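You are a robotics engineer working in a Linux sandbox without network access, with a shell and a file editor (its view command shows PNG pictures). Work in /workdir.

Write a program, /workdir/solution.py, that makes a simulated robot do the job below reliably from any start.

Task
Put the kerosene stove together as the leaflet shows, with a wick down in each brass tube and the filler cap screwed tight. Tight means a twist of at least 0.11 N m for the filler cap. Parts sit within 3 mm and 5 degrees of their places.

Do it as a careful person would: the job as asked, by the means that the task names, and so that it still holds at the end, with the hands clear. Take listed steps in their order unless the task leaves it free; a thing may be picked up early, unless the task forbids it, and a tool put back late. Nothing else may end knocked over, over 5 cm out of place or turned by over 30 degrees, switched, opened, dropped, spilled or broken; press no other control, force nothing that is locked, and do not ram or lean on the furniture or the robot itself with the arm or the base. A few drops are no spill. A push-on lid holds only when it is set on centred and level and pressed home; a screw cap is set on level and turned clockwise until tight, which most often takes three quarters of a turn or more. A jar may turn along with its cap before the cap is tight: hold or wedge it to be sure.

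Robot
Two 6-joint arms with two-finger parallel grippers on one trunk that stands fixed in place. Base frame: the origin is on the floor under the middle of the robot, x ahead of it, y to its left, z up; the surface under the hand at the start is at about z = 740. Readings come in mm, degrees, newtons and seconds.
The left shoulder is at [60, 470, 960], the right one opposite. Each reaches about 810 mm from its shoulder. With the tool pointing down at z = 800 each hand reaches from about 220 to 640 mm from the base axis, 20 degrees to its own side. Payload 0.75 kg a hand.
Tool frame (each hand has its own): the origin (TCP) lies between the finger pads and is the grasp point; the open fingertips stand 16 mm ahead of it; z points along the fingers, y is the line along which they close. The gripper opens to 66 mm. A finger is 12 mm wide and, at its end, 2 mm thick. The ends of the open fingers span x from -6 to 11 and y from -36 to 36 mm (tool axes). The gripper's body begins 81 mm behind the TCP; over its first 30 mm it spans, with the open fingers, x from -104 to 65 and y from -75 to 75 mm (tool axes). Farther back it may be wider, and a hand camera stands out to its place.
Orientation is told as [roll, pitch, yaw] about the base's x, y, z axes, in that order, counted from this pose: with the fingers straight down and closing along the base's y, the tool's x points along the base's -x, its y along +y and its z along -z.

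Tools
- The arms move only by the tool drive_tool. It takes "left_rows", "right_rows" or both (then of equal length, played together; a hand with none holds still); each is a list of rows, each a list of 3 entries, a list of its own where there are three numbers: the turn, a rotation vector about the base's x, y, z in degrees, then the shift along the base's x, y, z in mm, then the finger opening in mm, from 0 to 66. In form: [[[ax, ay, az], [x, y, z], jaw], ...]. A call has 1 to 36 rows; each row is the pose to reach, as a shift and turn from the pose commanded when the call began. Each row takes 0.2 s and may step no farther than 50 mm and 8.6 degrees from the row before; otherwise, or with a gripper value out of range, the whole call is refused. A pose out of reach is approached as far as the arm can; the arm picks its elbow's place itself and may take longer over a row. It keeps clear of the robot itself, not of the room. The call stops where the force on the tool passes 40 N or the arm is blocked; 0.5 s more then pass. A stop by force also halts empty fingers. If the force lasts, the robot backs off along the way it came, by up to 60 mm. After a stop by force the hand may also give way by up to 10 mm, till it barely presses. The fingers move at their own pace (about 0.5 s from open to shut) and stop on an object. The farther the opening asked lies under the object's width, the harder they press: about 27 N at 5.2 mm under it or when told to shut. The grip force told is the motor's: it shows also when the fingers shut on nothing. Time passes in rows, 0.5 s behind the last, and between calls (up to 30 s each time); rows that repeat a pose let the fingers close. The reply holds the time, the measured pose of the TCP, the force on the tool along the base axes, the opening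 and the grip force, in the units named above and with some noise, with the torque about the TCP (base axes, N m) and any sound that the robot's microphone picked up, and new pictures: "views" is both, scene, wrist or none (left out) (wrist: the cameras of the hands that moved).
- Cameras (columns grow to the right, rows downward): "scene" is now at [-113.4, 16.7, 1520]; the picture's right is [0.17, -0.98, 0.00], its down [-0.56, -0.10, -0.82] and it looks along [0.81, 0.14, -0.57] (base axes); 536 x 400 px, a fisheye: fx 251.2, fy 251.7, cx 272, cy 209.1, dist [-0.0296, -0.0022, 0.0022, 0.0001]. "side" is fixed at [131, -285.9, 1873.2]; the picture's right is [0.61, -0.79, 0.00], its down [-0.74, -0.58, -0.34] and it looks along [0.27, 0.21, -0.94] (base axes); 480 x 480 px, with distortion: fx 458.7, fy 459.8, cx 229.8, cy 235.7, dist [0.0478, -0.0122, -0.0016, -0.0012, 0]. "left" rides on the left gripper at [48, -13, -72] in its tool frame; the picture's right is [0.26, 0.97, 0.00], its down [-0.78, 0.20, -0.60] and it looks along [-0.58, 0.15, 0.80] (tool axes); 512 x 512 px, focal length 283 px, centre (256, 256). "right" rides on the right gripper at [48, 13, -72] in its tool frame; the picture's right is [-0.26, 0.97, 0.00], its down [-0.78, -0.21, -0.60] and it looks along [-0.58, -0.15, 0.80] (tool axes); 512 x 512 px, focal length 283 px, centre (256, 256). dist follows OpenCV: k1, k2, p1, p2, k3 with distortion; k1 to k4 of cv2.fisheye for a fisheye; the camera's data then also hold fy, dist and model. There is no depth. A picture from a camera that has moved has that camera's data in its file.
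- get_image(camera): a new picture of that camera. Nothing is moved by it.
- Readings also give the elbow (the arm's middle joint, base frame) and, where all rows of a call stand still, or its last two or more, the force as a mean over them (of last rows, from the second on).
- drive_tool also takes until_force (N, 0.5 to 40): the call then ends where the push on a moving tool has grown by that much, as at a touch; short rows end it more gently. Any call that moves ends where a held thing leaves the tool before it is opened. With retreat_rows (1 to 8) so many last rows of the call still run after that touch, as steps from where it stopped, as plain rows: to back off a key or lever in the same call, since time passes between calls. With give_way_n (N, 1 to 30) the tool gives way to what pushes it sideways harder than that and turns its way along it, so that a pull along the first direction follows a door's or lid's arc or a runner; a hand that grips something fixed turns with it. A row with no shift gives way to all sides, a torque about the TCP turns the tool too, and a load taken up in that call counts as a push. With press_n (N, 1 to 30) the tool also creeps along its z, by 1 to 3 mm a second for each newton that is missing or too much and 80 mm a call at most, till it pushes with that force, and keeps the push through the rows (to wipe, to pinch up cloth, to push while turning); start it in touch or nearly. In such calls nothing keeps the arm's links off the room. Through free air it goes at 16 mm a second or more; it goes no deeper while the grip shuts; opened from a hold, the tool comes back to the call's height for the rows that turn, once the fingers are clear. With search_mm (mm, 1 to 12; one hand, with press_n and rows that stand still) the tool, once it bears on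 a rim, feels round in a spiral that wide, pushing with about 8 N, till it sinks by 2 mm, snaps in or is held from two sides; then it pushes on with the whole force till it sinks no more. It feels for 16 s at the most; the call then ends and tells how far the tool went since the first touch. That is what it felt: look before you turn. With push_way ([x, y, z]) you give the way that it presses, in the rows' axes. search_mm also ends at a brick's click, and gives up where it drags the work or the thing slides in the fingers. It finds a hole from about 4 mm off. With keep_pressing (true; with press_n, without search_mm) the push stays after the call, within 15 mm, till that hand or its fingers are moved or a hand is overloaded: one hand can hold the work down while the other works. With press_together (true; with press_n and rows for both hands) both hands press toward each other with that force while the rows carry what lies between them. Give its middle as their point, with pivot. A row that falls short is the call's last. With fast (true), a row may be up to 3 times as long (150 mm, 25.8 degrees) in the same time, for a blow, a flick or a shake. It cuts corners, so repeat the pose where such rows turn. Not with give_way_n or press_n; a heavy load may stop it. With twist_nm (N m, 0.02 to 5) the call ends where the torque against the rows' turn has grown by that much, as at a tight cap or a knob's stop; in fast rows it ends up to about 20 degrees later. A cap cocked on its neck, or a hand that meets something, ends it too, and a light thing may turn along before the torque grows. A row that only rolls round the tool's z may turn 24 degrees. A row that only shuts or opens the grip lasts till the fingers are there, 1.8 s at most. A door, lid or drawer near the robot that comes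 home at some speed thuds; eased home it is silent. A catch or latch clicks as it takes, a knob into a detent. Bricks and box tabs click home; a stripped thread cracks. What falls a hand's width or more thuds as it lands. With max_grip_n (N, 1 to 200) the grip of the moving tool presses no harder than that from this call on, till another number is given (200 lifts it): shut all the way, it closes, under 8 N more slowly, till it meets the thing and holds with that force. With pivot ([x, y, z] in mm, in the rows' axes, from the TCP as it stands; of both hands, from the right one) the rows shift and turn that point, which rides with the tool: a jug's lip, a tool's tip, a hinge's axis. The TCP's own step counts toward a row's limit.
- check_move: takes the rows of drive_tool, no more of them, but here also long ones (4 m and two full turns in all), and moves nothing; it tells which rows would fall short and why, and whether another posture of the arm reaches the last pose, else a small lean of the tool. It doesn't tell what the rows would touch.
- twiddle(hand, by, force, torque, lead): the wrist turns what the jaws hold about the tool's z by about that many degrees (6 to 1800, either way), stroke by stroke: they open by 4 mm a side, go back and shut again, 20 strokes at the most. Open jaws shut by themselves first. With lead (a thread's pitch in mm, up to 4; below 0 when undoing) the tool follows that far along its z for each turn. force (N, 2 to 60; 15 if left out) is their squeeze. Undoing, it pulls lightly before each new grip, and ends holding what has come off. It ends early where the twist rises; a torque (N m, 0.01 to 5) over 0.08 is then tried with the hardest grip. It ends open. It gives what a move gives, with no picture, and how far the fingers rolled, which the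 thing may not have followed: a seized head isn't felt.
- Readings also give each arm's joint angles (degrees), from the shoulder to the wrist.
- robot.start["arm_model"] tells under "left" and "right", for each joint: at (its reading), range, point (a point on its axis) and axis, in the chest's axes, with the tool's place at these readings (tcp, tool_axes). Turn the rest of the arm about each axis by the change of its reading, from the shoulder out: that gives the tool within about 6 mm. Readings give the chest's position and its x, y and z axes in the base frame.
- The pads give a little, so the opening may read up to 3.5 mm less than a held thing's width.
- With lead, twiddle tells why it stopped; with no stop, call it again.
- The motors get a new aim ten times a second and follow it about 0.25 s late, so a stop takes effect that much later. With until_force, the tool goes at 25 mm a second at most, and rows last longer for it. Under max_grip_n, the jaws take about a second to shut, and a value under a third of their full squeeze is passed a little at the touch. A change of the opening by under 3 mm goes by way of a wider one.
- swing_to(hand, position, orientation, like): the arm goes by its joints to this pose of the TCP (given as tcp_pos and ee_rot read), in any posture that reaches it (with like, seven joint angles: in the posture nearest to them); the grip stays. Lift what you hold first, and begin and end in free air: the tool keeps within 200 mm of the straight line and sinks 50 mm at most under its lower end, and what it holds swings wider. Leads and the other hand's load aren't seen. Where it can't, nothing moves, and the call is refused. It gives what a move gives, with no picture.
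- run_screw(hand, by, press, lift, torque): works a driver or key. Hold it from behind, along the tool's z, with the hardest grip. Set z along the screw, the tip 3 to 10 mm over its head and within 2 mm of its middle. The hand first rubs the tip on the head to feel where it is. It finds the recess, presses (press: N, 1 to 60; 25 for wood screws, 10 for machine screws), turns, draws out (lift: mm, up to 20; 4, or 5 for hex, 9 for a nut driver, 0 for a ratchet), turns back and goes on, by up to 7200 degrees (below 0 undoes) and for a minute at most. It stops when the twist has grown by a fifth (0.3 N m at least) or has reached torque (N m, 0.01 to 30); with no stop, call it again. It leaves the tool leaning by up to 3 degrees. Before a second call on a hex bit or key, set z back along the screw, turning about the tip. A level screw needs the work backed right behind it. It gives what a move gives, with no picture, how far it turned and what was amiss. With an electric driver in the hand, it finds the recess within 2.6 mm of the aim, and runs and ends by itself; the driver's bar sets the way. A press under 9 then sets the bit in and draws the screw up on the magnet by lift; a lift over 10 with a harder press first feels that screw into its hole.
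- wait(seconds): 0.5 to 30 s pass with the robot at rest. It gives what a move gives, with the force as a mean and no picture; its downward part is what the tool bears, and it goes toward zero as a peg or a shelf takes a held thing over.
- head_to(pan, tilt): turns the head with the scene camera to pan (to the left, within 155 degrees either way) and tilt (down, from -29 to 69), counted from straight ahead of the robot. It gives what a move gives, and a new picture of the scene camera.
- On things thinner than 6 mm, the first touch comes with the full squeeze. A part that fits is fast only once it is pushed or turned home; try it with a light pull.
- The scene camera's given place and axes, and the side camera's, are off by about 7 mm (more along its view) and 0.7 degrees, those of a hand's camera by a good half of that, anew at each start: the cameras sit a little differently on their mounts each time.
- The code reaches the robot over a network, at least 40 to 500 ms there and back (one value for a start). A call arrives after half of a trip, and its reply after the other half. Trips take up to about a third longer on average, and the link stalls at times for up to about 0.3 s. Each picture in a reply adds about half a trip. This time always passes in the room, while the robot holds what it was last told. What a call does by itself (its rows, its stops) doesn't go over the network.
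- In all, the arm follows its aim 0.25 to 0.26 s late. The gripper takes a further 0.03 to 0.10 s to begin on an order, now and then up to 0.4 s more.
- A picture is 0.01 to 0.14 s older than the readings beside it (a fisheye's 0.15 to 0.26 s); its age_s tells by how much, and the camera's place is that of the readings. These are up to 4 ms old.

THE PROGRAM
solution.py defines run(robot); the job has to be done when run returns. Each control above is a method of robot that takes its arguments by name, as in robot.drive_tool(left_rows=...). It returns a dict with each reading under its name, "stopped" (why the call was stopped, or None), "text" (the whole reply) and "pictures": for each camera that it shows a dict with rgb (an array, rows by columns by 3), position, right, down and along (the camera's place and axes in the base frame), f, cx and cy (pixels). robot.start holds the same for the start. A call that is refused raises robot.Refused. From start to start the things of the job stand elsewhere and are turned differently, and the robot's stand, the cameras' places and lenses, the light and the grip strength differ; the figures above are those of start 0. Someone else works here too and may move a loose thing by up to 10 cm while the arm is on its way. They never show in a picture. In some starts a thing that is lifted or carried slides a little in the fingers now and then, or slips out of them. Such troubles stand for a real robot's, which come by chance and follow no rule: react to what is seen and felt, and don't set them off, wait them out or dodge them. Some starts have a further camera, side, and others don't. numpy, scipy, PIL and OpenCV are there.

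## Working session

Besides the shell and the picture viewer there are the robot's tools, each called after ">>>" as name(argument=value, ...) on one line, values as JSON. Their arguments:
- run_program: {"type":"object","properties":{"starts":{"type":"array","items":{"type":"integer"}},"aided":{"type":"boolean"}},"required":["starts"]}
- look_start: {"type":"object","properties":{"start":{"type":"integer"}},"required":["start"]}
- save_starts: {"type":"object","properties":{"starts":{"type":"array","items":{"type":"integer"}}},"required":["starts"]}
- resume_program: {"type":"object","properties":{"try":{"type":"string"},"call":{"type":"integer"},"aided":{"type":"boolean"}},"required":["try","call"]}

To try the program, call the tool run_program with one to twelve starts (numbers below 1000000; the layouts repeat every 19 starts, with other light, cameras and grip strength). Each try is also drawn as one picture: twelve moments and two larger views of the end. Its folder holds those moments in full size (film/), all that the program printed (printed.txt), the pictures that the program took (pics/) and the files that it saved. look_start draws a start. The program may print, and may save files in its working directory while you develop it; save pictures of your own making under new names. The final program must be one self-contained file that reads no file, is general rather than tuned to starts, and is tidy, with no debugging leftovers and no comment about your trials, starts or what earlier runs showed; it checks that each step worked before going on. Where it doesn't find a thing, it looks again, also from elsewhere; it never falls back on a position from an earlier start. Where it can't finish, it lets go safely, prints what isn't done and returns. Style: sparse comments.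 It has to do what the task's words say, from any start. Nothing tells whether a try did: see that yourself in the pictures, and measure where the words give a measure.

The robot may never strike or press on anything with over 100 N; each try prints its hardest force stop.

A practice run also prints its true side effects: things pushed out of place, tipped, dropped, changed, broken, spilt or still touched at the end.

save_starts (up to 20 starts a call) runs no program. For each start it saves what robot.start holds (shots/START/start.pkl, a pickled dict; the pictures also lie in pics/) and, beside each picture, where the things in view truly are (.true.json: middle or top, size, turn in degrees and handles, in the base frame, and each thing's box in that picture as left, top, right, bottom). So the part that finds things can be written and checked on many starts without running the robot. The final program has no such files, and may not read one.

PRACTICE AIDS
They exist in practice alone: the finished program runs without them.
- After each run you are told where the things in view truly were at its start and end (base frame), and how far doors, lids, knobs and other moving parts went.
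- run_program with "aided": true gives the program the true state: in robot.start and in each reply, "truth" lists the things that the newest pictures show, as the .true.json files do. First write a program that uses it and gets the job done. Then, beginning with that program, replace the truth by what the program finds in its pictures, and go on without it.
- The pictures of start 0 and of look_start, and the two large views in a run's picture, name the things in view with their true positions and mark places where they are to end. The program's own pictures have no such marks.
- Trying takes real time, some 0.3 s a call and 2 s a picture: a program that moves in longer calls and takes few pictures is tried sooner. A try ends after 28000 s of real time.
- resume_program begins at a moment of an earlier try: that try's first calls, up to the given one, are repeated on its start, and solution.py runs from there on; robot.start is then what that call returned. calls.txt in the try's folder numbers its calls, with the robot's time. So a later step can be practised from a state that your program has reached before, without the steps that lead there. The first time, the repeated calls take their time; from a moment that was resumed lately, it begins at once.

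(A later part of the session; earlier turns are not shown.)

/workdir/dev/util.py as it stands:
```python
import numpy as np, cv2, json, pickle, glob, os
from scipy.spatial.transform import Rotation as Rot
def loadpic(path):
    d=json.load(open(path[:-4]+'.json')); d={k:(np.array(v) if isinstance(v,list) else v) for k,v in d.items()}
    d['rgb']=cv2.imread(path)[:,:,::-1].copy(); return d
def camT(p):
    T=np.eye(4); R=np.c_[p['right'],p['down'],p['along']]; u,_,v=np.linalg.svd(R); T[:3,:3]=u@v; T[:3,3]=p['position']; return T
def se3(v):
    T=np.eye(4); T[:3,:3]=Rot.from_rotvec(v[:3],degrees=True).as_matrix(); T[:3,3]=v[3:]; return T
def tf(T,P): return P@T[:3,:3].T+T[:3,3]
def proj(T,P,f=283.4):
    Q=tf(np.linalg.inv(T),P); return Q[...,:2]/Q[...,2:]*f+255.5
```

```bash
cd /workdir; cat dev/ba1.py; cat solution.py
```

```text
# offline bundle adjustment of lathe/edge models
from util import *
from scipy.optimize import least_squares
from scipy import ndimage as ndi
from hough import fmask
def ring(x,y,r,z,n,side=0,c=None):
    a=(np.arange(n)+.5)*2*np.pi/n; O=np.c_[np.cos(a),np.sin(a),0*a]; P=O*r+[x,y,z]; T=np.c_[-O[:,1],O[:,0],0*a]
    ok=np.ones(n,bool) if side==0 else side*((c-P)*O).sum(1)>0
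    return P,T,ok
def wall(x,y,r,z0,z1,n,c):
    d=c[:2]-[x,y]; D=np.hypot(*d); a=np.arctan2(d[1],d[0]); b=np.arccos(min(1,r/D))
    z=np.linspace(z0,z1,n); P=np.concatenate([np.c_[x+r*np.cos(a+s*b)+0*z,y+r*np.sin(a+s*b)+0*z,z] for s in(-1,1)])
    return P,np.tile([0,0,1.],(2*n,1)),np.full(2*n,D>r*1.1)
def line(a,b,n):
    t=(np.arange(n)+.5)[:,None]/n; a,b=np.array(a,float),np.array(b,float); d=(b-a)/np.linalg.norm(b-a)
    return a+t*(b-a),np.tile(d,(n,1)),np.ones(n,bool)
def hidden(P,c,sol):
    h=np.zeros(len(P),bool); d=c-P
    for x,y,r,z0,z1,full in sol:
        q=P[:,:2]-[x,y]; A=(d[:,:2]**2).sum(1); B=(q*d[:,:2]).sum(1); C=(q**2).sum(1)-(r-.3)**2; D=B*B-A*C; s=np.sqrt(np.maximum(D,0))
        t0,t1=(-B-s)/A,(-B+s)/A
        a,b=(z0+.3-P[:,2])/d[:,2],(z1-.3-P[:,2])/d[:,2]; lo,hi=np.maximum(np.minimum(a,b),.01),np.minimum(np.maximum(a,b),1)
        h|=(D>0)&((np.maximum(t0,lo)<np.minimum(t1,hi)) if full else ((t0>lo)&(t0<hi)|(t1>lo)&(t1<hi)))
    return h
def measure(im,mask,T,P,Tn,R):
    u=proj(T,P); t=proj(T,P+.1*Tn)-u; t/=np.linalg.norm(t,axis=1,keepdims=True); n=np.c_[t[:,1],-t[:,0]]
    d=np.arange(-R-1,R+1.01,.5); pr=0
    for k in(-1.5,0,1.5):
        g=(u[:,None]+d[None,:,None]*n[:,None]+k*t[:,None]).astype(np.float32); pr=pr+cv2.remap(im,g[...,0],g[...,1],cv2.INTER_CUBIC)
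    e=np.linalg.norm(pr[:,2:]-pr[:,:-2],axis=2)/(pr.mean((1,2))[:,None]+30); d=d[1:-1]
    i=(e*np.exp(-.5*(d/R)**2))[:,1:-1].argmax(1)+1; k=np.arange(len(P)); a,b,c=e[k,i-1],e[k,i],e[k,i+1]
    ok=(b>=a)&(b>=c)&(b>.08)&(cv2.remap(mask,u[:,:1].astype(np.float32),u[:,1:].astype(np.float32),0)[:,0]>0)&(tf(np.linalg.inv(T),P)[:,2]>20)
    off=d[i]+.25*(a-c)/(a-2*b+c-1e-9)
    return u+off[:,None]*n,n,ok
def ba(model,par,fixed,views,sched,prior=(5,20)):
    names=[k for k in par if k not in fixed]
    for R in sched:
        M=[]
        for v in views:
            c=v['T'][:3,3]; E,sol=model(par,c); P,Tn,ok=[np.concatenate([e[i] for e in E]) for i in range(3)]
            u,n,ok2=measure(v['im'],v['mask'],v['T'],P,Tn,R); M.append((u,n,ok&ok2&~hidden(P,c,sol)))
        def one(p,v,m,dv):
            T=v['T']@se3(dv); P=np.concatenate([e[0] for e in model(p,T[:3,3])[0]])
            return ((proj(T,P[m[2]])-m[0][m[2]])*m[1][m[2]]).sum(1)
        K=len(names); N=K+6*len(views); H=np.eye(N)*1e-2; g=np.zeros(N); rr=[]
        for i,(v,m) in enumerate(zip(views,M)):
            r=one(par,v,m,np.zeros(6)); rr.append(r)
            J=np.array([(one({**par,k:par[k]+.01},v,m,np.zeros(6))-r)/.01 for k in names]+[(one(par,v,m,e*.01)-r)/.01 for e in np.eye(6)]).T
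            w=1/(1+(r/(R*.25))**2); ix=np.r_[np.arange(K),K+6*i+np.arange(6)].astype(int)
            H[np.ix_(ix,ix)]+=J.T@(J*w[:,None]); g[ix]+=J.T@(w*r)
            H[ix[K:],ix[K:]]+=np.repeat([1.,.05],3)
        H[np.arange(K),np.arange(K)]+=1
        x=-np.linalg.solve(H,g)
        for k,d in zip(names,x): par[k]+=d
        for i,v in enumerate(views): v['T']=v['T']@se3(x[K+6*i:K+6*i+6])
    print('med',[round(float(np.median(np.abs(r))),2) for r in rr]); print({k:round(float(v),2) for k,v in par.items()})
def mkview(path,T=None):
    p=loadpic(path); h='left' if 'left' in path else 'right'
    return dict(im=p['rgb'].astype(np.float32),mask=fmask(h),T=camT(p) if T is None else T,T0=camT(p),path=path)
def draw(model,par,v,s=3,crop=None):
    im=cv2.resize((255*(v['im'][:,:,::-1]/255)**.7).astype(np.uint8),None,fx=s,fy=s,interpolation=cv2.INTER_CUBIC)
    c=v['T'][:3,3]; E,sol=model(par,c); P,Tn,ok=[np.concatenate([e[i] for e in E]) for i in range(3)]
    for u in proj(v['T'],P[ok&~hidden(P,c,sol)]):
        if np.abs(u).max()<1000: cv2.circle(im,tuple(int(x) for x in ((u+.5)*s-.5)*16),14,(0,0,255),-1,cv2.LINE_AA,4)
    return im if crop is None else im[crop[1]*s:crop[3]*s,crop[0]*s:crop[2]*s]
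def tank(p,c):
    E=[ring(0,0,113,p['zs'],90),ring(0,0,p['rtop'],p['ztop'],80),ring(0,0,p['rfoot'],0,60,1,c),
       ring(0,0,p['rpl'],p['zpl1'],60,-1,c),ring(0,0,p['rpl'],p['zpl0'],60,1,c),
       ring(0,0,p['ro0'],p['zo0'],60),ring(0,0,p['ro1'],p['zo1'],60,1,c),ring(0,0,p['ri0'],p['zi0'],50),ring(0,0,p['ri1'],p['zi1'],50,1,c),ring(0,0,p['rb'],p['zb'],30)]
    sol=[(0,0,p['rfoot']-2,0,p['zs'],1),(0,0,p['rtop'],0,p['ztop'],1),(0,0,p['rpl'],p['zpl0'],p['zpl1'],1),(0,0,p['ro0'],p['zpl1'],p['zo0'],0),(0,0,p['ri0'],p['zpl1'],p['zi0'],0),(0,0,p['rb'],p['zpl1'],p['zb'],1)]
    for a in np.radians(30+60*np.arange(6)):
        x,y=p['Rt']*np.cos(a),p['Rt']*np.sin(a)
        E+=[ring(x,y,p['rt1'],p['zt1'],16),ring(x,y,p['rt0'],p['zt0'],14)]; sol.append((x,y,p['rt1'],p['ztop'],p['zt1'],0))
    x=p['Rn']; E+=[ring(x,0,p['rn0'],p['zn0'],20),ring(x,0,p['rn1'],p['zn1'],24),wall(x,0,p['rn1'],p['ztop']+2,p['zn1']-2,4,c),ring(x,0,p['rn1'],p['ztop'],24,1,c)]; sol.append((x,0,p['rn1'],p['ztop'],p['zn1'],1))
    for a in np.radians([60,180,300]):
        x,y=p['Rp']*np.cos(a),p['Rp']*np.sin(a)
        E+=[wall(x,y,p['rp'],p['ztop']+4,p['zp']-3,20,c),wall(x,y,p['rpin'],p['zp']+3,199,4,c),ring(x,y,p['rp'],p['zp'],14),ring(x,y,p['rpt'],202,10,-1,c),ring(x,y,p['rp'],p['ztop'],14,1,c)]
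        sol+=[(x,y,p['rp'],p['ztop'],p['zp'],1),(x,y,p['rpin'],p['zp'],200,1)]
    return E,sol
if __name__=='__main__':
    par=dict(zs=50.6,rtop=106.7,ztop=58.7,rfoot=112,rpl=66.3,zpl1=95,zpl0=92,ro0=56,zo0=103.4,ro1=59.5,zo1=100,ri0=42.3,zi0=104.5,ri1=44.6,zi1=101,rb=19.8,zb=104.7,Rt=33.5,rt1=7,zt1=104,rt0=5.3,zt0=102.5,Rn=91,rn0=7.5,zn0=73,rn1=10.5,zn1=71,Rp=91,rp=7.5,zp=190,rpin=4,rpt=3)
    Ts=pickle.load(open('/workdir/tmp/ba0.pkl','rb'));P='/workdir/runs/003_start0/pics/'
    V=[]
    for k,T in Ts.items():
        T=T.copy(); T[:3,3]=(T[:3,3]-[0,0,202])*.94+[0,0,202]; V.append(mkview(P+k+'_right.png',T))
    Tt=se3([0,0,-84-90,490,-139,740])
    ba(tank,par,list(par),V,[5,4,3,3]); ba(tank,par,[],V,[3,3,3,2,2,2,2])
    pts={'024':[((778-512,1163-1024),(91,0,73)),((750-512,1404-1024),(-91,0,202)),((757-512,1273-1024),(0,0,104.7)),((661-512,1188-1024),(45.5,79,58.7)),((850-512,1203-1024),(45.5,-79,58.7))],
         '027':[((1319-1024,1152-1024),(91,0,73)),((1273-1024,1392-1024),(-91,0,202)),((1280-1024,1270-1024),(0,0,104.7)),((1166-1024,1470-1024),(45.5,79,202)),((1449-1024,1402-1024),(45.5,-79,202))]}
    for k,L in pts.items():
        v=mkview(P+k+'_right.png'); T=np.linalg.inv(Tt)@v['T']; u=np.array([a for a,b in L]);X=np.array([b for a,b in L])
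        o=least_squares(lambda x:np.r_[(proj(T@se3(x),X)-u).ravel(),x*.05],np.zeros(6)); print(o.fun.round(1)); v['T']=T@se3(o.x); V.append(v)
    ba(tank,par,list(par),V,[4,3,3]); ba(tank,par,[],V,[3,3,3,2,2,2,2,1.5,1.5,1.5,1.5])
    pickle.dump((par,V),open('/workdir/tmp/ba1.pkl','wb'))
    cv2.imwrite('/workdir/tmp/m.png',np.hstack([draw(tank,par,V[i],3,(70,0,420,480)) for i in(6,10)]))
import numpy as np, pickle, os, time
from scipy.spatial.transform import Rotation as Rot
R0=np.diag([-1.,1,-1])
def rpy(r): return Rot.from_euler('xyz',r,degrees=True).as_matrix()@R0
CAMP={'left':np.array([48.,-13,-72]),'right':np.array([48.,13,-72])}
CAMA={'left':np.array([-0.58,0.15,0.80]),'right':np.array([-0.58,-0.15,0.80])}
class B:
    def __init__(s,robot):
        s.r=robot; s.last=robot.start; s.log=[]; s.jaw={'left':66,'right':66}
    def call(s,name,**k):
        t=time.time()
        o=getattr(s.r,name)(**k)
        if 'left_tcp_pos' in o: s.last=o
        s.log.append((name,k,o))
        if o.get('stopped'): print('STOP',name,o['stopped'])
        return o
    def pose(s,h): return rpy(s.last[h+'_ee_rot']),np.array(s.last[h+'_tcp_pos'])
    def go(s,h,p,R,jaw=None,step=35,views=None,hold=1,**k):
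        if jaw is not None: s.jaw[h]=jaw
        Rc,pc=s.pose(h)
        d=np.array(p)-pc; w=Rot.from_matrix(R@Rc.T).as_rotvec(degrees=True)
        n=int(max(1,np.ceil(np.linalg.norm(d)/step),np.ceil(np.linalg.norm(w)/7)))
        rows=[[(w*i/n).tolist(),(d*i/n).tolist(),s.jaw[h]] for i in range(1,n+1)]
        rows+=[rows[-1]]*hold
        if views: k['views']=views
        return s.call('drive_tool',**{h+'_rows':rows},**k)
    def look(s,h,tgt,dist,r,off=(0,0,0)):
        R=rpy(r); cam=np.array(tgt)-R@CAMA[h]*dist+np.array(off)
        p=cam-R@CAMP[h]
        s.go(h,p,R)
        o=s.call('get_image',camera=h)
        print(len(s.log),h,'want',p.round(1),r,'got',s.last[h+'_tcp_pos'],s.last[h+'_ee_rot'],s.last[h+'_force'])
    def save(s): pickle.dump((s.r.start,s.log),open('log.pkl','wb'))
def run(robot):
    b=B(robot)
    def tank(): return [(t['centre'],t['yaw'],t['tilt']) for t in b.call('get_image',camera='scene')['truth'] if t['name']=='stove tank']
    def rep(s): print(s,b.last['right_tcp_pos'],b.last['right_ee_rot'],b.last['right_force'],b.last['right_torque'],b.last['right_opening'],b.last['right_grip_force'],tank())
    b.go('right',[453,-222,1010],rpy([0,0,0]))
    b.go('right',[453,-222,910],rpy([0,0,0]),views='wrist',step=20); rep('at')
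    b.call('drive_tool',right_rows=[[[0,0,0],[0,0,0],0]]*4,views='wrist'); rep('shut')
    for i in range(8):
        b.call('drive_tool',right_rows=[[[0,0,0],[-3.5*k,2.5*k,0],0] for k in (1,2,3,4,4,4)]); rep('drag')
    for i in range(0):
        b.call('drive_tool',right_rows=[[[0,0,0],[0,0,2*k],0] for k in (1,2,3,4,4,4)]); rep('lift')
    b.call('drive_tool',right_rows=[[[0,0,0],[0,0,0],0] for k in (1,2,3,4,4,4)]); rep('down')
    b.call('drive_tool',right_rows=[[[0,0,0],[0,0,0],50]]*4); rep('open')
    b.call('drive_tool',right_rows=[[[0,0,0],[0,0,30*k],50] for k in (1,2,3,4)]); rep('up')
    b.save()
```

View /workdir/start0/pics/000_scene.png

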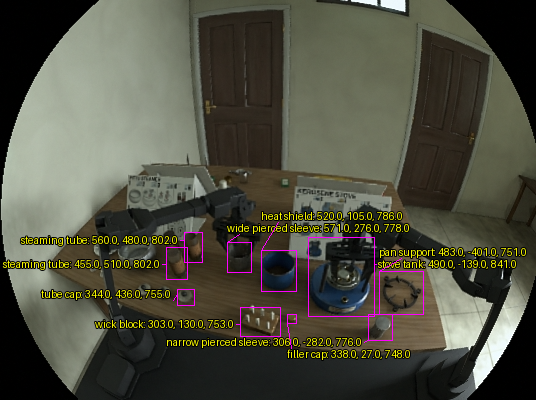

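```bash
cd /workdir; ls runs/003_start0/pics/*.png | xargs -n1 basename | tr '\n' ' '; cat dev/mont.py; P=runs/003_start0/pics; python3 dev/mont.py $(ls $P/*.png | sed -n '4p;8p;11p;13p;16p;19p') -c 3; cp tmp/m.png tmp/m1.png; python3 dev/mont.py $(ls $P/*.png | sed -n '23p;26p;30p;33p;36p;39p') -c 3
```

```text
000_left.png 000_right.png 000_scene.png 000_side.png 003_right.png 005_right.png 008_right.png 010_right.png 013_right.png 015_right.png 017_right.png 020_right.png 022_right.png 024_right.png 027_right.png 029_right.png 031_right.png 034_right.png 036_right.png 038_right.png 041_right.png 043_right.png 045_right.png 048_right.png 051_left.png 054_left.png 056_left.png 058_left.png 061_left.png 063_left.png 065_left.png 068_left.png 070_left.png 072_left.png 075_left.png 077_left.png 079_left.png 082_left.png 083_scene.png import sys,glob,cv2,numpy as np,os
def mont(files,out,cols=4,scale=1.0,crop=None,gain=1.0):
    ims=[]
    for f in files:
        im=cv2.imread(f)
        if crop: im=im[crop[1]:crop[3],crop[0]:crop[2]]
        im=cv2.resize(im,None,fx=scale,fy=scale,interpolation=cv2.INTER_CUBIC if scale>1 else cv2.INTER_AREA)
        if gain!=1: im=(255*(im/255.)**(1/gain)).astype(np.uint8)
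        cv2.putText(im,os.path.basename(f)[:-4],(5,20),0,0.6,(0,255,255),2)
        ims.append(im)
    H=max(i.shape[0] for i in ims);W=max(i.shape[1] for i in ims)
    ims=[cv2.copyMakeBorder(i,0,H-i.shape[0],0,W-i.shape[1],0) for i in ims]
    while len(ims)%cols: ims.append(np.zeros_like(ims[0]))
    cv2.imwrite(out,np.vstack([np.hstack(ims[r:r+cols]) for r in range(0,len(ims),cols)]))
if __name__=='__main__':
    import argparse
    a=argparse.ArgumentParser();a.add_argument('files',nargs='+');a.add_argument('-o',default='/workdir/tmp/m.png');a.add_argument('-c',type=int,default=4);a.add_argument('-s',type=float,default=1);a.add_argument('-g',type=float,default=1);a.add_argument('-k',type=int,nargs=4)
    a=a.parse_args(); mont(a.files,a.o,a.c,a.s,a.k,a.g)
```

View /workdir/tmp/m1.png

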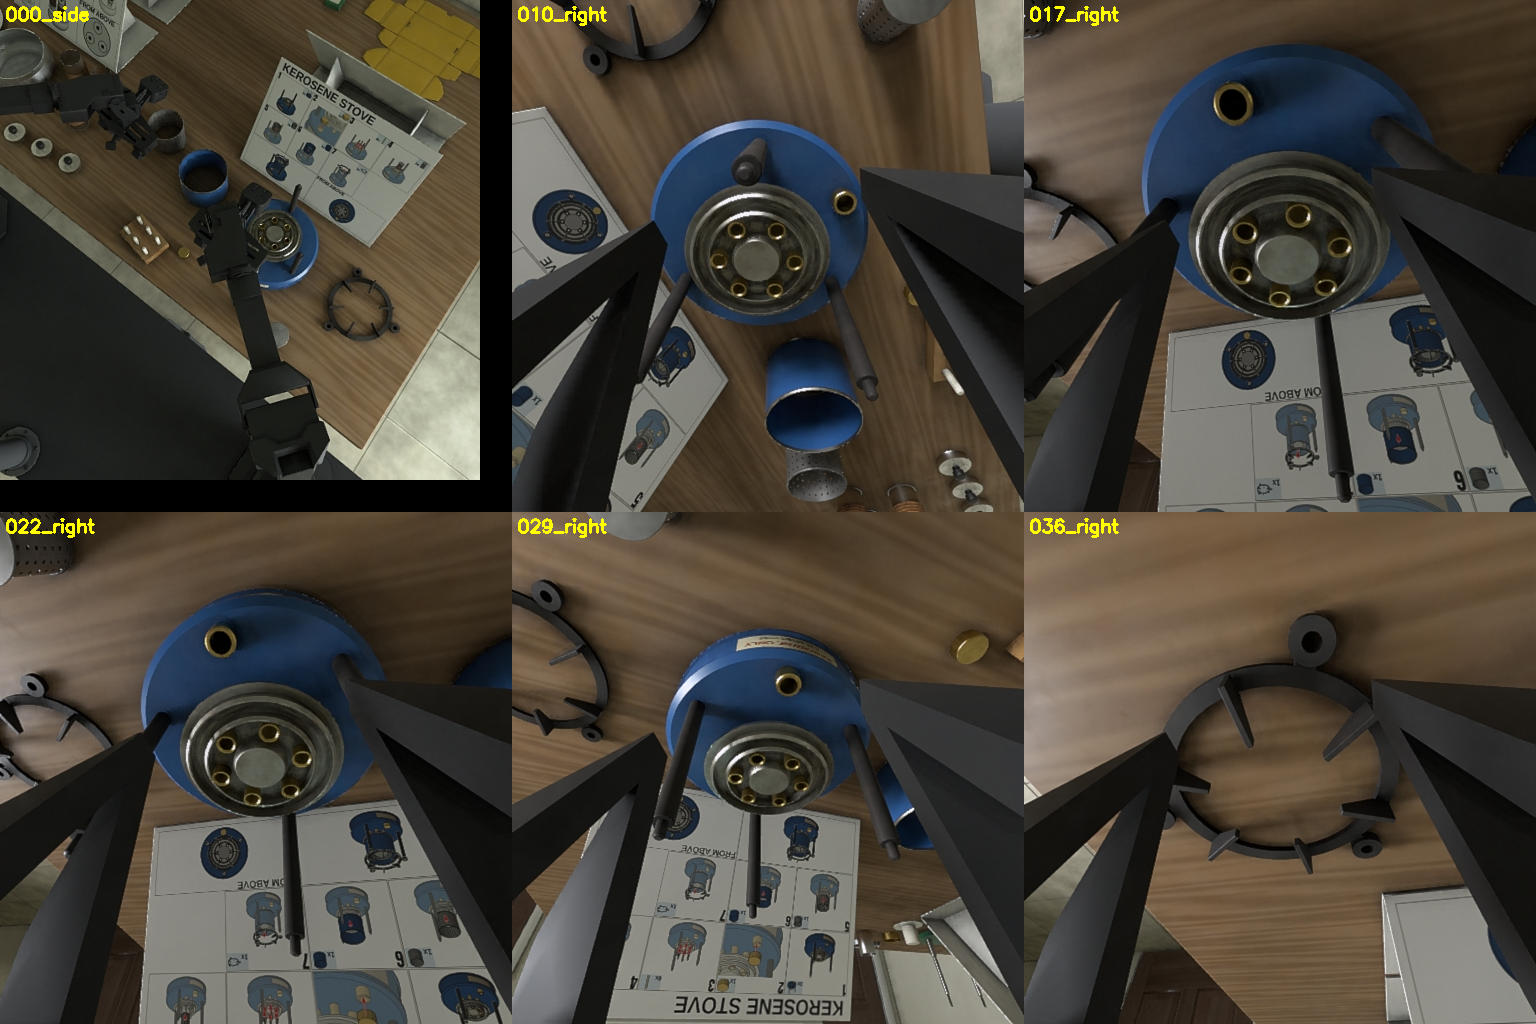

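View /workdir/tmp/m.png

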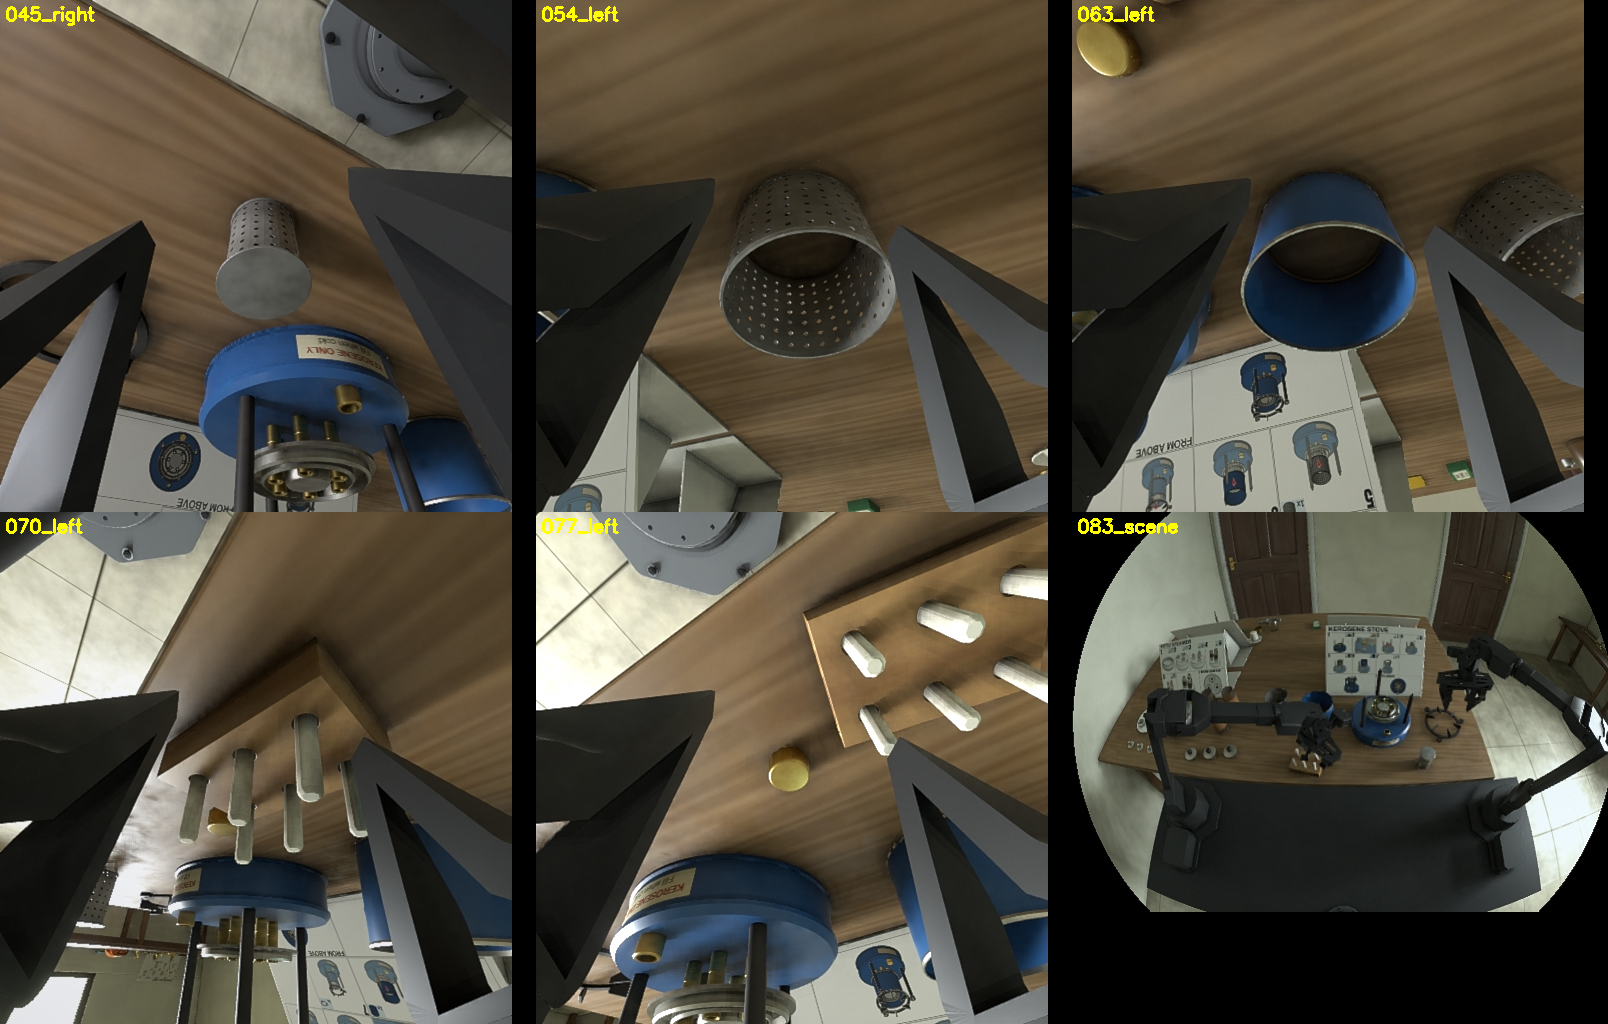

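>>> save_starts(starts=[19,20,21,22,23,24,25,26,27,28,29,30,31,32,33,34,35,36,37])

```text
shots/19: start.pkl, pics/000_scene.true.json, pics/000_right.true.json, pics/000_left.true.json, pics/000_side.true.json
shots/20: start.pkl, pics/000_scene.true.json, pics/000_right.true.json, pics/000_left.true.json, pics/000_side.true.json
shots/21: start.pkl, pics/000_scene.true.json, pics/000_right.true.json, pics/000_left.true.json, pics/000_side.true.json
shots/22: start.pkl, pics/000_scene.true.json, pics/000_right.true.json, pics/000_left.true.json, pics/000_side.true.json
shots/23: start.pkl, pics/000_scene.true.json, pics/000_right.true.json, pics/000_left.true.json, pics/000_side.true.json
shots/24: start.pkl, pics/000_scene.true.json, pics/000_right.true.json, pics/000_left.true.json, pics/000_side.true.json
shots/25: start.pkl, pics/000_scene.true.json, pics/000_right.true.json, pics/000_left.true.json, pics/000_side.true.json
shots/26: start.pkl, pics/000_scene.true.json, pics/000_right.true.json, pics/000_left.true.json, pics/000_side.true.json
shots/27: start.pkl, pics/000_scene.true.json, pics/000_right.true.json, pics/000_left.true.json, pics/000_side.true.json
shots/28: start.pkl, pics/000_scene.true.json, pics/000_right.true.json, pics/000_left.true.json, pics/000_side.true.json
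shots/29: start.pkl, pics/000_scene.true.json, pics/000_right.true.json, pics/000_left.true.json, pics/000_side.true.json
shots/30: start.pkl, pics/000_scene.true.json, pics/000_right.true.json, pics/000_left.true.json, pics/000_side.true.json
shots/31: start.pkl, pics/000_scene.true.json, pics/000_right.true.json, pics/000_left.true.json, pics/000_side.true.json
shots/32: start.pkl, pics/000_scene.true.json, pics/000_right.true.json, pics/000_left.true.json, pics/000_side.true.json
shots/33: start.pkl, pics/000_scene.true.json, pics/000_right.true.json, pics/000_left.true.json, pics/000_side.true.json
shots/34: start.pkl, pics/000_scene.true.json, pics/000_right.true.json, pics/000_left.true.json, pics/000_side.true.json
shots/35: start.pkl, pics/000_scene.true.json, pics/000_right.true.json, pics/000_left.true.json, pics/000_side.true.json
shots/36: start.pkl, pics/000_scene.true.json, pics/000_right.true.json, pics/000_left.true.json, pics/000_side.true.json
shots/37: start.pkl, pics/000_scene.true.json, pics/000_right.true.json, pics/000_left.true.json, pics/000_side.true.json
```

```bash
cd /workdir; python3 dev/mont.py $(for i in $(seq 0 19); do echo shots/$i/pics/000_scene.png; done) -c 4 -k 50 130 486 400 -s 0.95
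```

```text
(no output)
```

View /workdir/tmp/m.png

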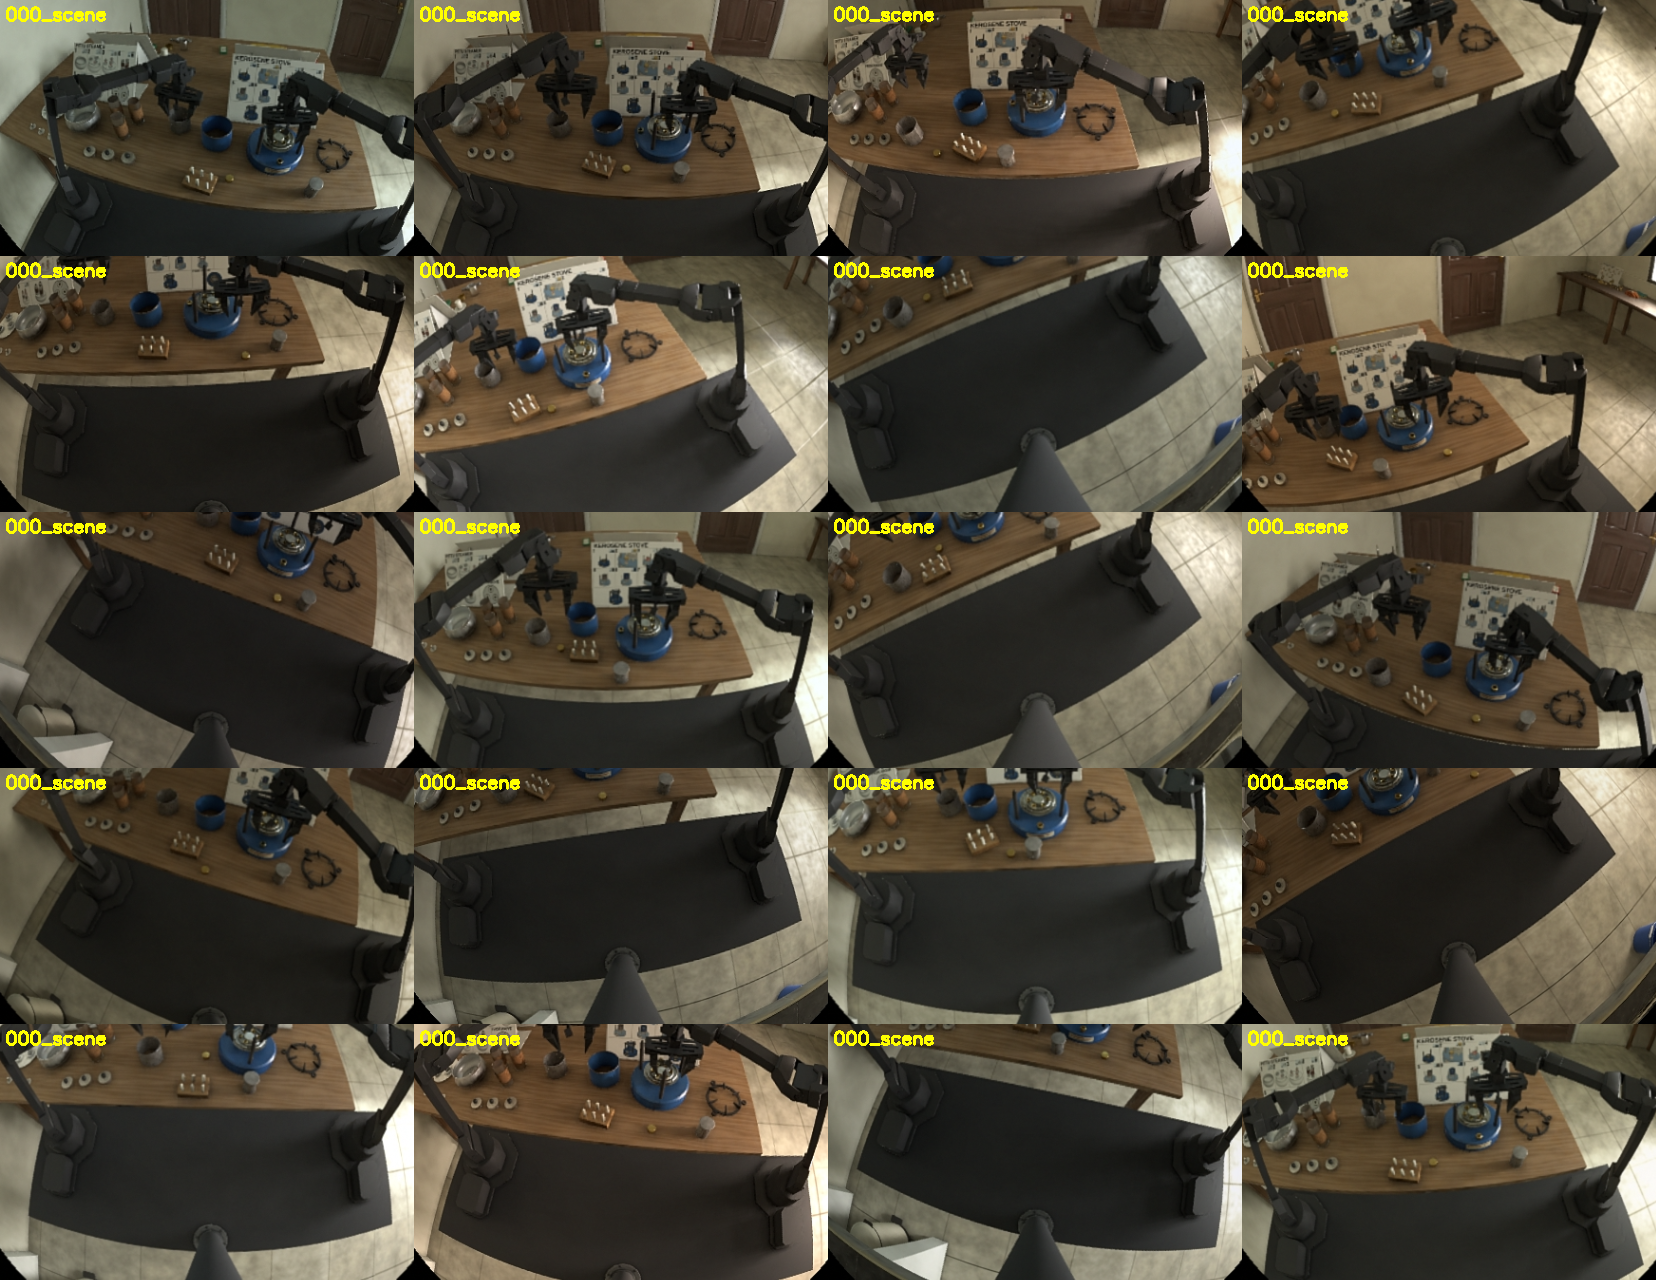

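```bash
cd /workdir; cat > dev/lay.py <<'E'
import json,glob,numpy as np
N={'stove tank':'tank','wick block':'block','filler cap':'cap','narrow pierced sleeve':'narrow','wide pierced sleeve':'wide','heat shield':'shield','pan support':'support'}
def truth(s):
    d={}
    for f in glob.glob(f'/workdir/shots/{s}/pics/*.true.json'):
        j=json.load(open(f)); j=j if isinstance(j,list) else j.get('things',j)
        for t in j: d[t['name']]=t
    return d
if __name__=='__main__':
  for s in [i+k for i in range(19) for k in(0,19)]:
    d=truth(s); o=f'{s:2d} '
    for k,v in N.items():
        if k in d:
            c=d[k]['centre']; o+=f"{v[:3]}({c[0]:.0f},{c[1]:.0f}"+(f",{d[k]['yaw']:.0f}" if v in('tank','block') else '')+') '
    if 'stove tank' in d:
        c=d['stove tank']['centre']; o+=f"z{c[2]} dR {np.hypot(c[0]-60,c[1]+470):.0f} dL {np.hypot(c[0]-60,c[1]-470):.0f}"
    print(o)
  print(truth(0).keys())
E
python3 dev/lay.py
```

```text
 0 tan(490,-139,-84) blo(303,130,-100) cap(338,27) nar(306,-282) wid(571,276) shi(520,105) sup(483,-401) z841.0 dR 543 dL 746
19 tan(490,-139,-84) blo(303,130,-100) cap(338,27) nar(306,-282) wid(571,276) shi(520,105) sup(483,-401) z841.0 dR 543 dL 746
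 1 tan(487,-101,-180) blo(348,144,-106) cap(342,40) nar(311,-153) wid(521,338) shi(510,125) sup(487,-346) z841.0 dR 564 dL 713
20 tan(487,-101,-180) blo(348,144,-106) cap(342,40) nar(311,-153) wid(521,338) shi(510,125) sup(487,-346) z841.0 dR 564 dL 713
 2 tan(498,-13,176) blo(327,239,-116) cap(302,366) nar(286,95) wid(378,500) shi(500,252) sup(446,-248) z841.0 dR 633 dL 652
21 tan(498,-13,176) blo(327,239,-116) cap(302,366) nar(286,95) wid(378,500) shi(500,252) sup(446,-248) z841.0 dR 633 dL 652
 3 tan(545,-99,-86) blo(359,102,-108) cap(368,235) nar(362,-192) wid(463,316) shi(583,144) sup(523,-413) z841.0 dR 611 dL 748
22 tan(545,-99,-86) blo(359,102,-108) cap(368,235) nar(362,-192) wid(463,316) shi(583,144) sup(523,-413) z841.0 dR 611 dL 748
 4 tan(524,-48,165) blo(369,180,-95) cap(323,-157) nar(361,-284) wid(554,428) shi(543,221) sup(534,-336) z841.0 dR 627 dL 695
23 tan(524,-48,165) blo(369,180,-95) cap(323,-157) nar(361,-284) wid(554,428) shi(543,221) sup(534,-336) z841.0 dR 627 dL 695
 5 tan(463,-77,-91) blo(324,186,-75) cap(303,83) nar(290,-87) wid(519,331) shi(553,129) sup(487,-348) z841.0 dR 563 dL 679
24 tan(463,-77,-91) blo(324,186,-75) cap(303,83) nar(290,-86) wid(519,331) shi(553,129) sup(487,-348) z841.0 dR 563 dL 679
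 6 tan(516,-168,-63) blo(395,60,-92) cap(405,186) nar(333,-386) wid(381,308) shi(539,111) sup(645,-459) z841.0 dR 547 dL 784
25 tan(516,-168,-63) blo(395,60,-92) cap(405,186) nar(333,-386) wid(381,308) shi(539,111) sup(645,-459) z841.0 dR 547 dL 784
 7 tan(542,-93,-84) blo(452,194,-117) cap(368,-210) nar(355,40) wid(635,262) shi(610,125) sup(540,-354) z841.0 dR 612 dL 741
26 tan(542,-93,-84) blo(452,194,-117) cap(368,-210) nar(355,40) wid(635,262) shi(610,125) sup(540,-354) z841.0 dR 612 dL 741
 8 tan(481,-24,-89) blo(337,191,-97) cap(272,-48) nar(286,-147) wid(532,337) shi(560,175) sup(485,-292) z841.0 dR 613 dL 649
27 tan(481,-24,-89) blo(337,191,-97) cap(272,-48) nar(286,-147) wid(532,337) shi(560,175) sup(485,-292) z841.0 dR 613 dL 649
 9 tan(501,-93,-178) blo(423,141,-92) cap(449,244) nar(317,1) wid(507,351) shi(576,160) sup(572,-382) z841.0 dR 580 dL 715
28 tan(501,-93,-178) blo(423,141,-92) cap(449,244) nar(317,1) wid(506,351) shi(576,161) sup(572,-382) z841.0 dR 580 dL 715
10 tan(525,-80,-90) blo(370,142,-89) cap(463,104) nar(323,-315) wid(404,299) shi(610,125) sup(488,-349) z841.0 dR 607 dL 720
29 tan(525,-80,-90) blo(370,142,-89) cap(463,104) nar(323,-315) wid(404,299) shi(610,125) sup(488,-349) z841.0 dR 607 dL 720
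11 tan(497,29,-83) blo(307,274,-109) cap(293,57) nar(301,-115) wid(365,474) shi(502,270) sup(398,-280) z841.0 dR 663 dL 621
30 tan(497,29,-83) blo(307,274,-109) cap(293,57) nar(301,-115) wid(365,474) shi(502,270) sup(398,-280) z841.0 dR 663 dL 621
12 tan(507,17,-87) blo(346,288,-89) cap(274,187) nar(330,-78) wid(522,455) shi(515,254) sup(431,-249) z841.0 dR 661 dL 636
31 tan(507,18,-87) blo(346,288,-89) cap(274,187) nar(330,-78) wid(522,456) shi(515,254) sup(431,-249) z841.0 dR 662 dL 636
13 tan(567,-18,-93) blo(455,228,-127) cap(369,-19) nar(370,-254) wid(469,380) shi(619,201) sup(610,-278) z841.0 dR 679 dL 704
32 tan(567,-18,-93) blo(455,228,-127) cap(369,-19) nar(370,-254) wid(469,380) shi(619,201) sup(610,-279) z841.0 dR 679 dL 704
14 tan(451,-37,-88) blo(337,174,-63) cap(284,67) nar(283,-12) wid(518,328) shi(499,187) sup(479,-300) z841.0 dR 583 dL 640
33 tan(451,-37,-88) blo(338,173,-63) cap(284,67) nar(283,-12) wid(518,328) shi(499,187) sup(479,-300) z841.0 dR 583 dL 640
15 tan(418,-77,-86) blo(325,139,-117) cap(305,-380) nar(404,-257) wid(448,253) shi(510,125) sup(502,-412) z841.0 dR 532 dL 654
34 tan(418,-77,-86) blo(325,139,-117) cap(305,-380) nar(404,-257) wid(448,253) shi(510,125) sup(502,-412) z841.0 dR 532 dL 654
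16 tan(478,-130,89) blo(301,73,-91) cap(451,33) nar(310,-130) wid(448,253) shi(658,183) sup(479,-390) z841.0 dR 539 dL 731
35 tan(478,-130,89) blo(301,73,-91) cap(451,33) nar(310,-130) wid(448,253) shi(658,183) sup(479,-390) z841.0 dR 539 dL 731
17 tan(497,-62,91) blo(330,162,-101) cap(298,-41) nar(303,-228) wid(545,384) shi(529,165) sup(479,-331) z841.0 dR 598 dL 688
36 tan(497,-62,91) blo(330,162,-101) cap(298,-41) nar(303,-228) wid(545,384) shi(529,165) sup(479,-331) z841.0 dR 598 dL 688
18 tan(576,-24,-89) blo(504,195,-94) cap(422,-128) nar(407,57) wid(547,348) shi(634,175) sup(534,-330) z841.0 dR 682 dL 714
37 tan(576,-24,-89) blo(504,195,-94) cap(422,-128) nar(407,57) wid(547,348) shi(634,175) sup(534,-330) z841.0 dR 682 dL 714
dict_keys(['stove tank', 'stove wick', 'narrow pierced sleeve', 'wide pierced sleeve', 'heat shield', 'pan support', 'filler cap', 'wick block', 'tube cap', 'steaming tube'])
```

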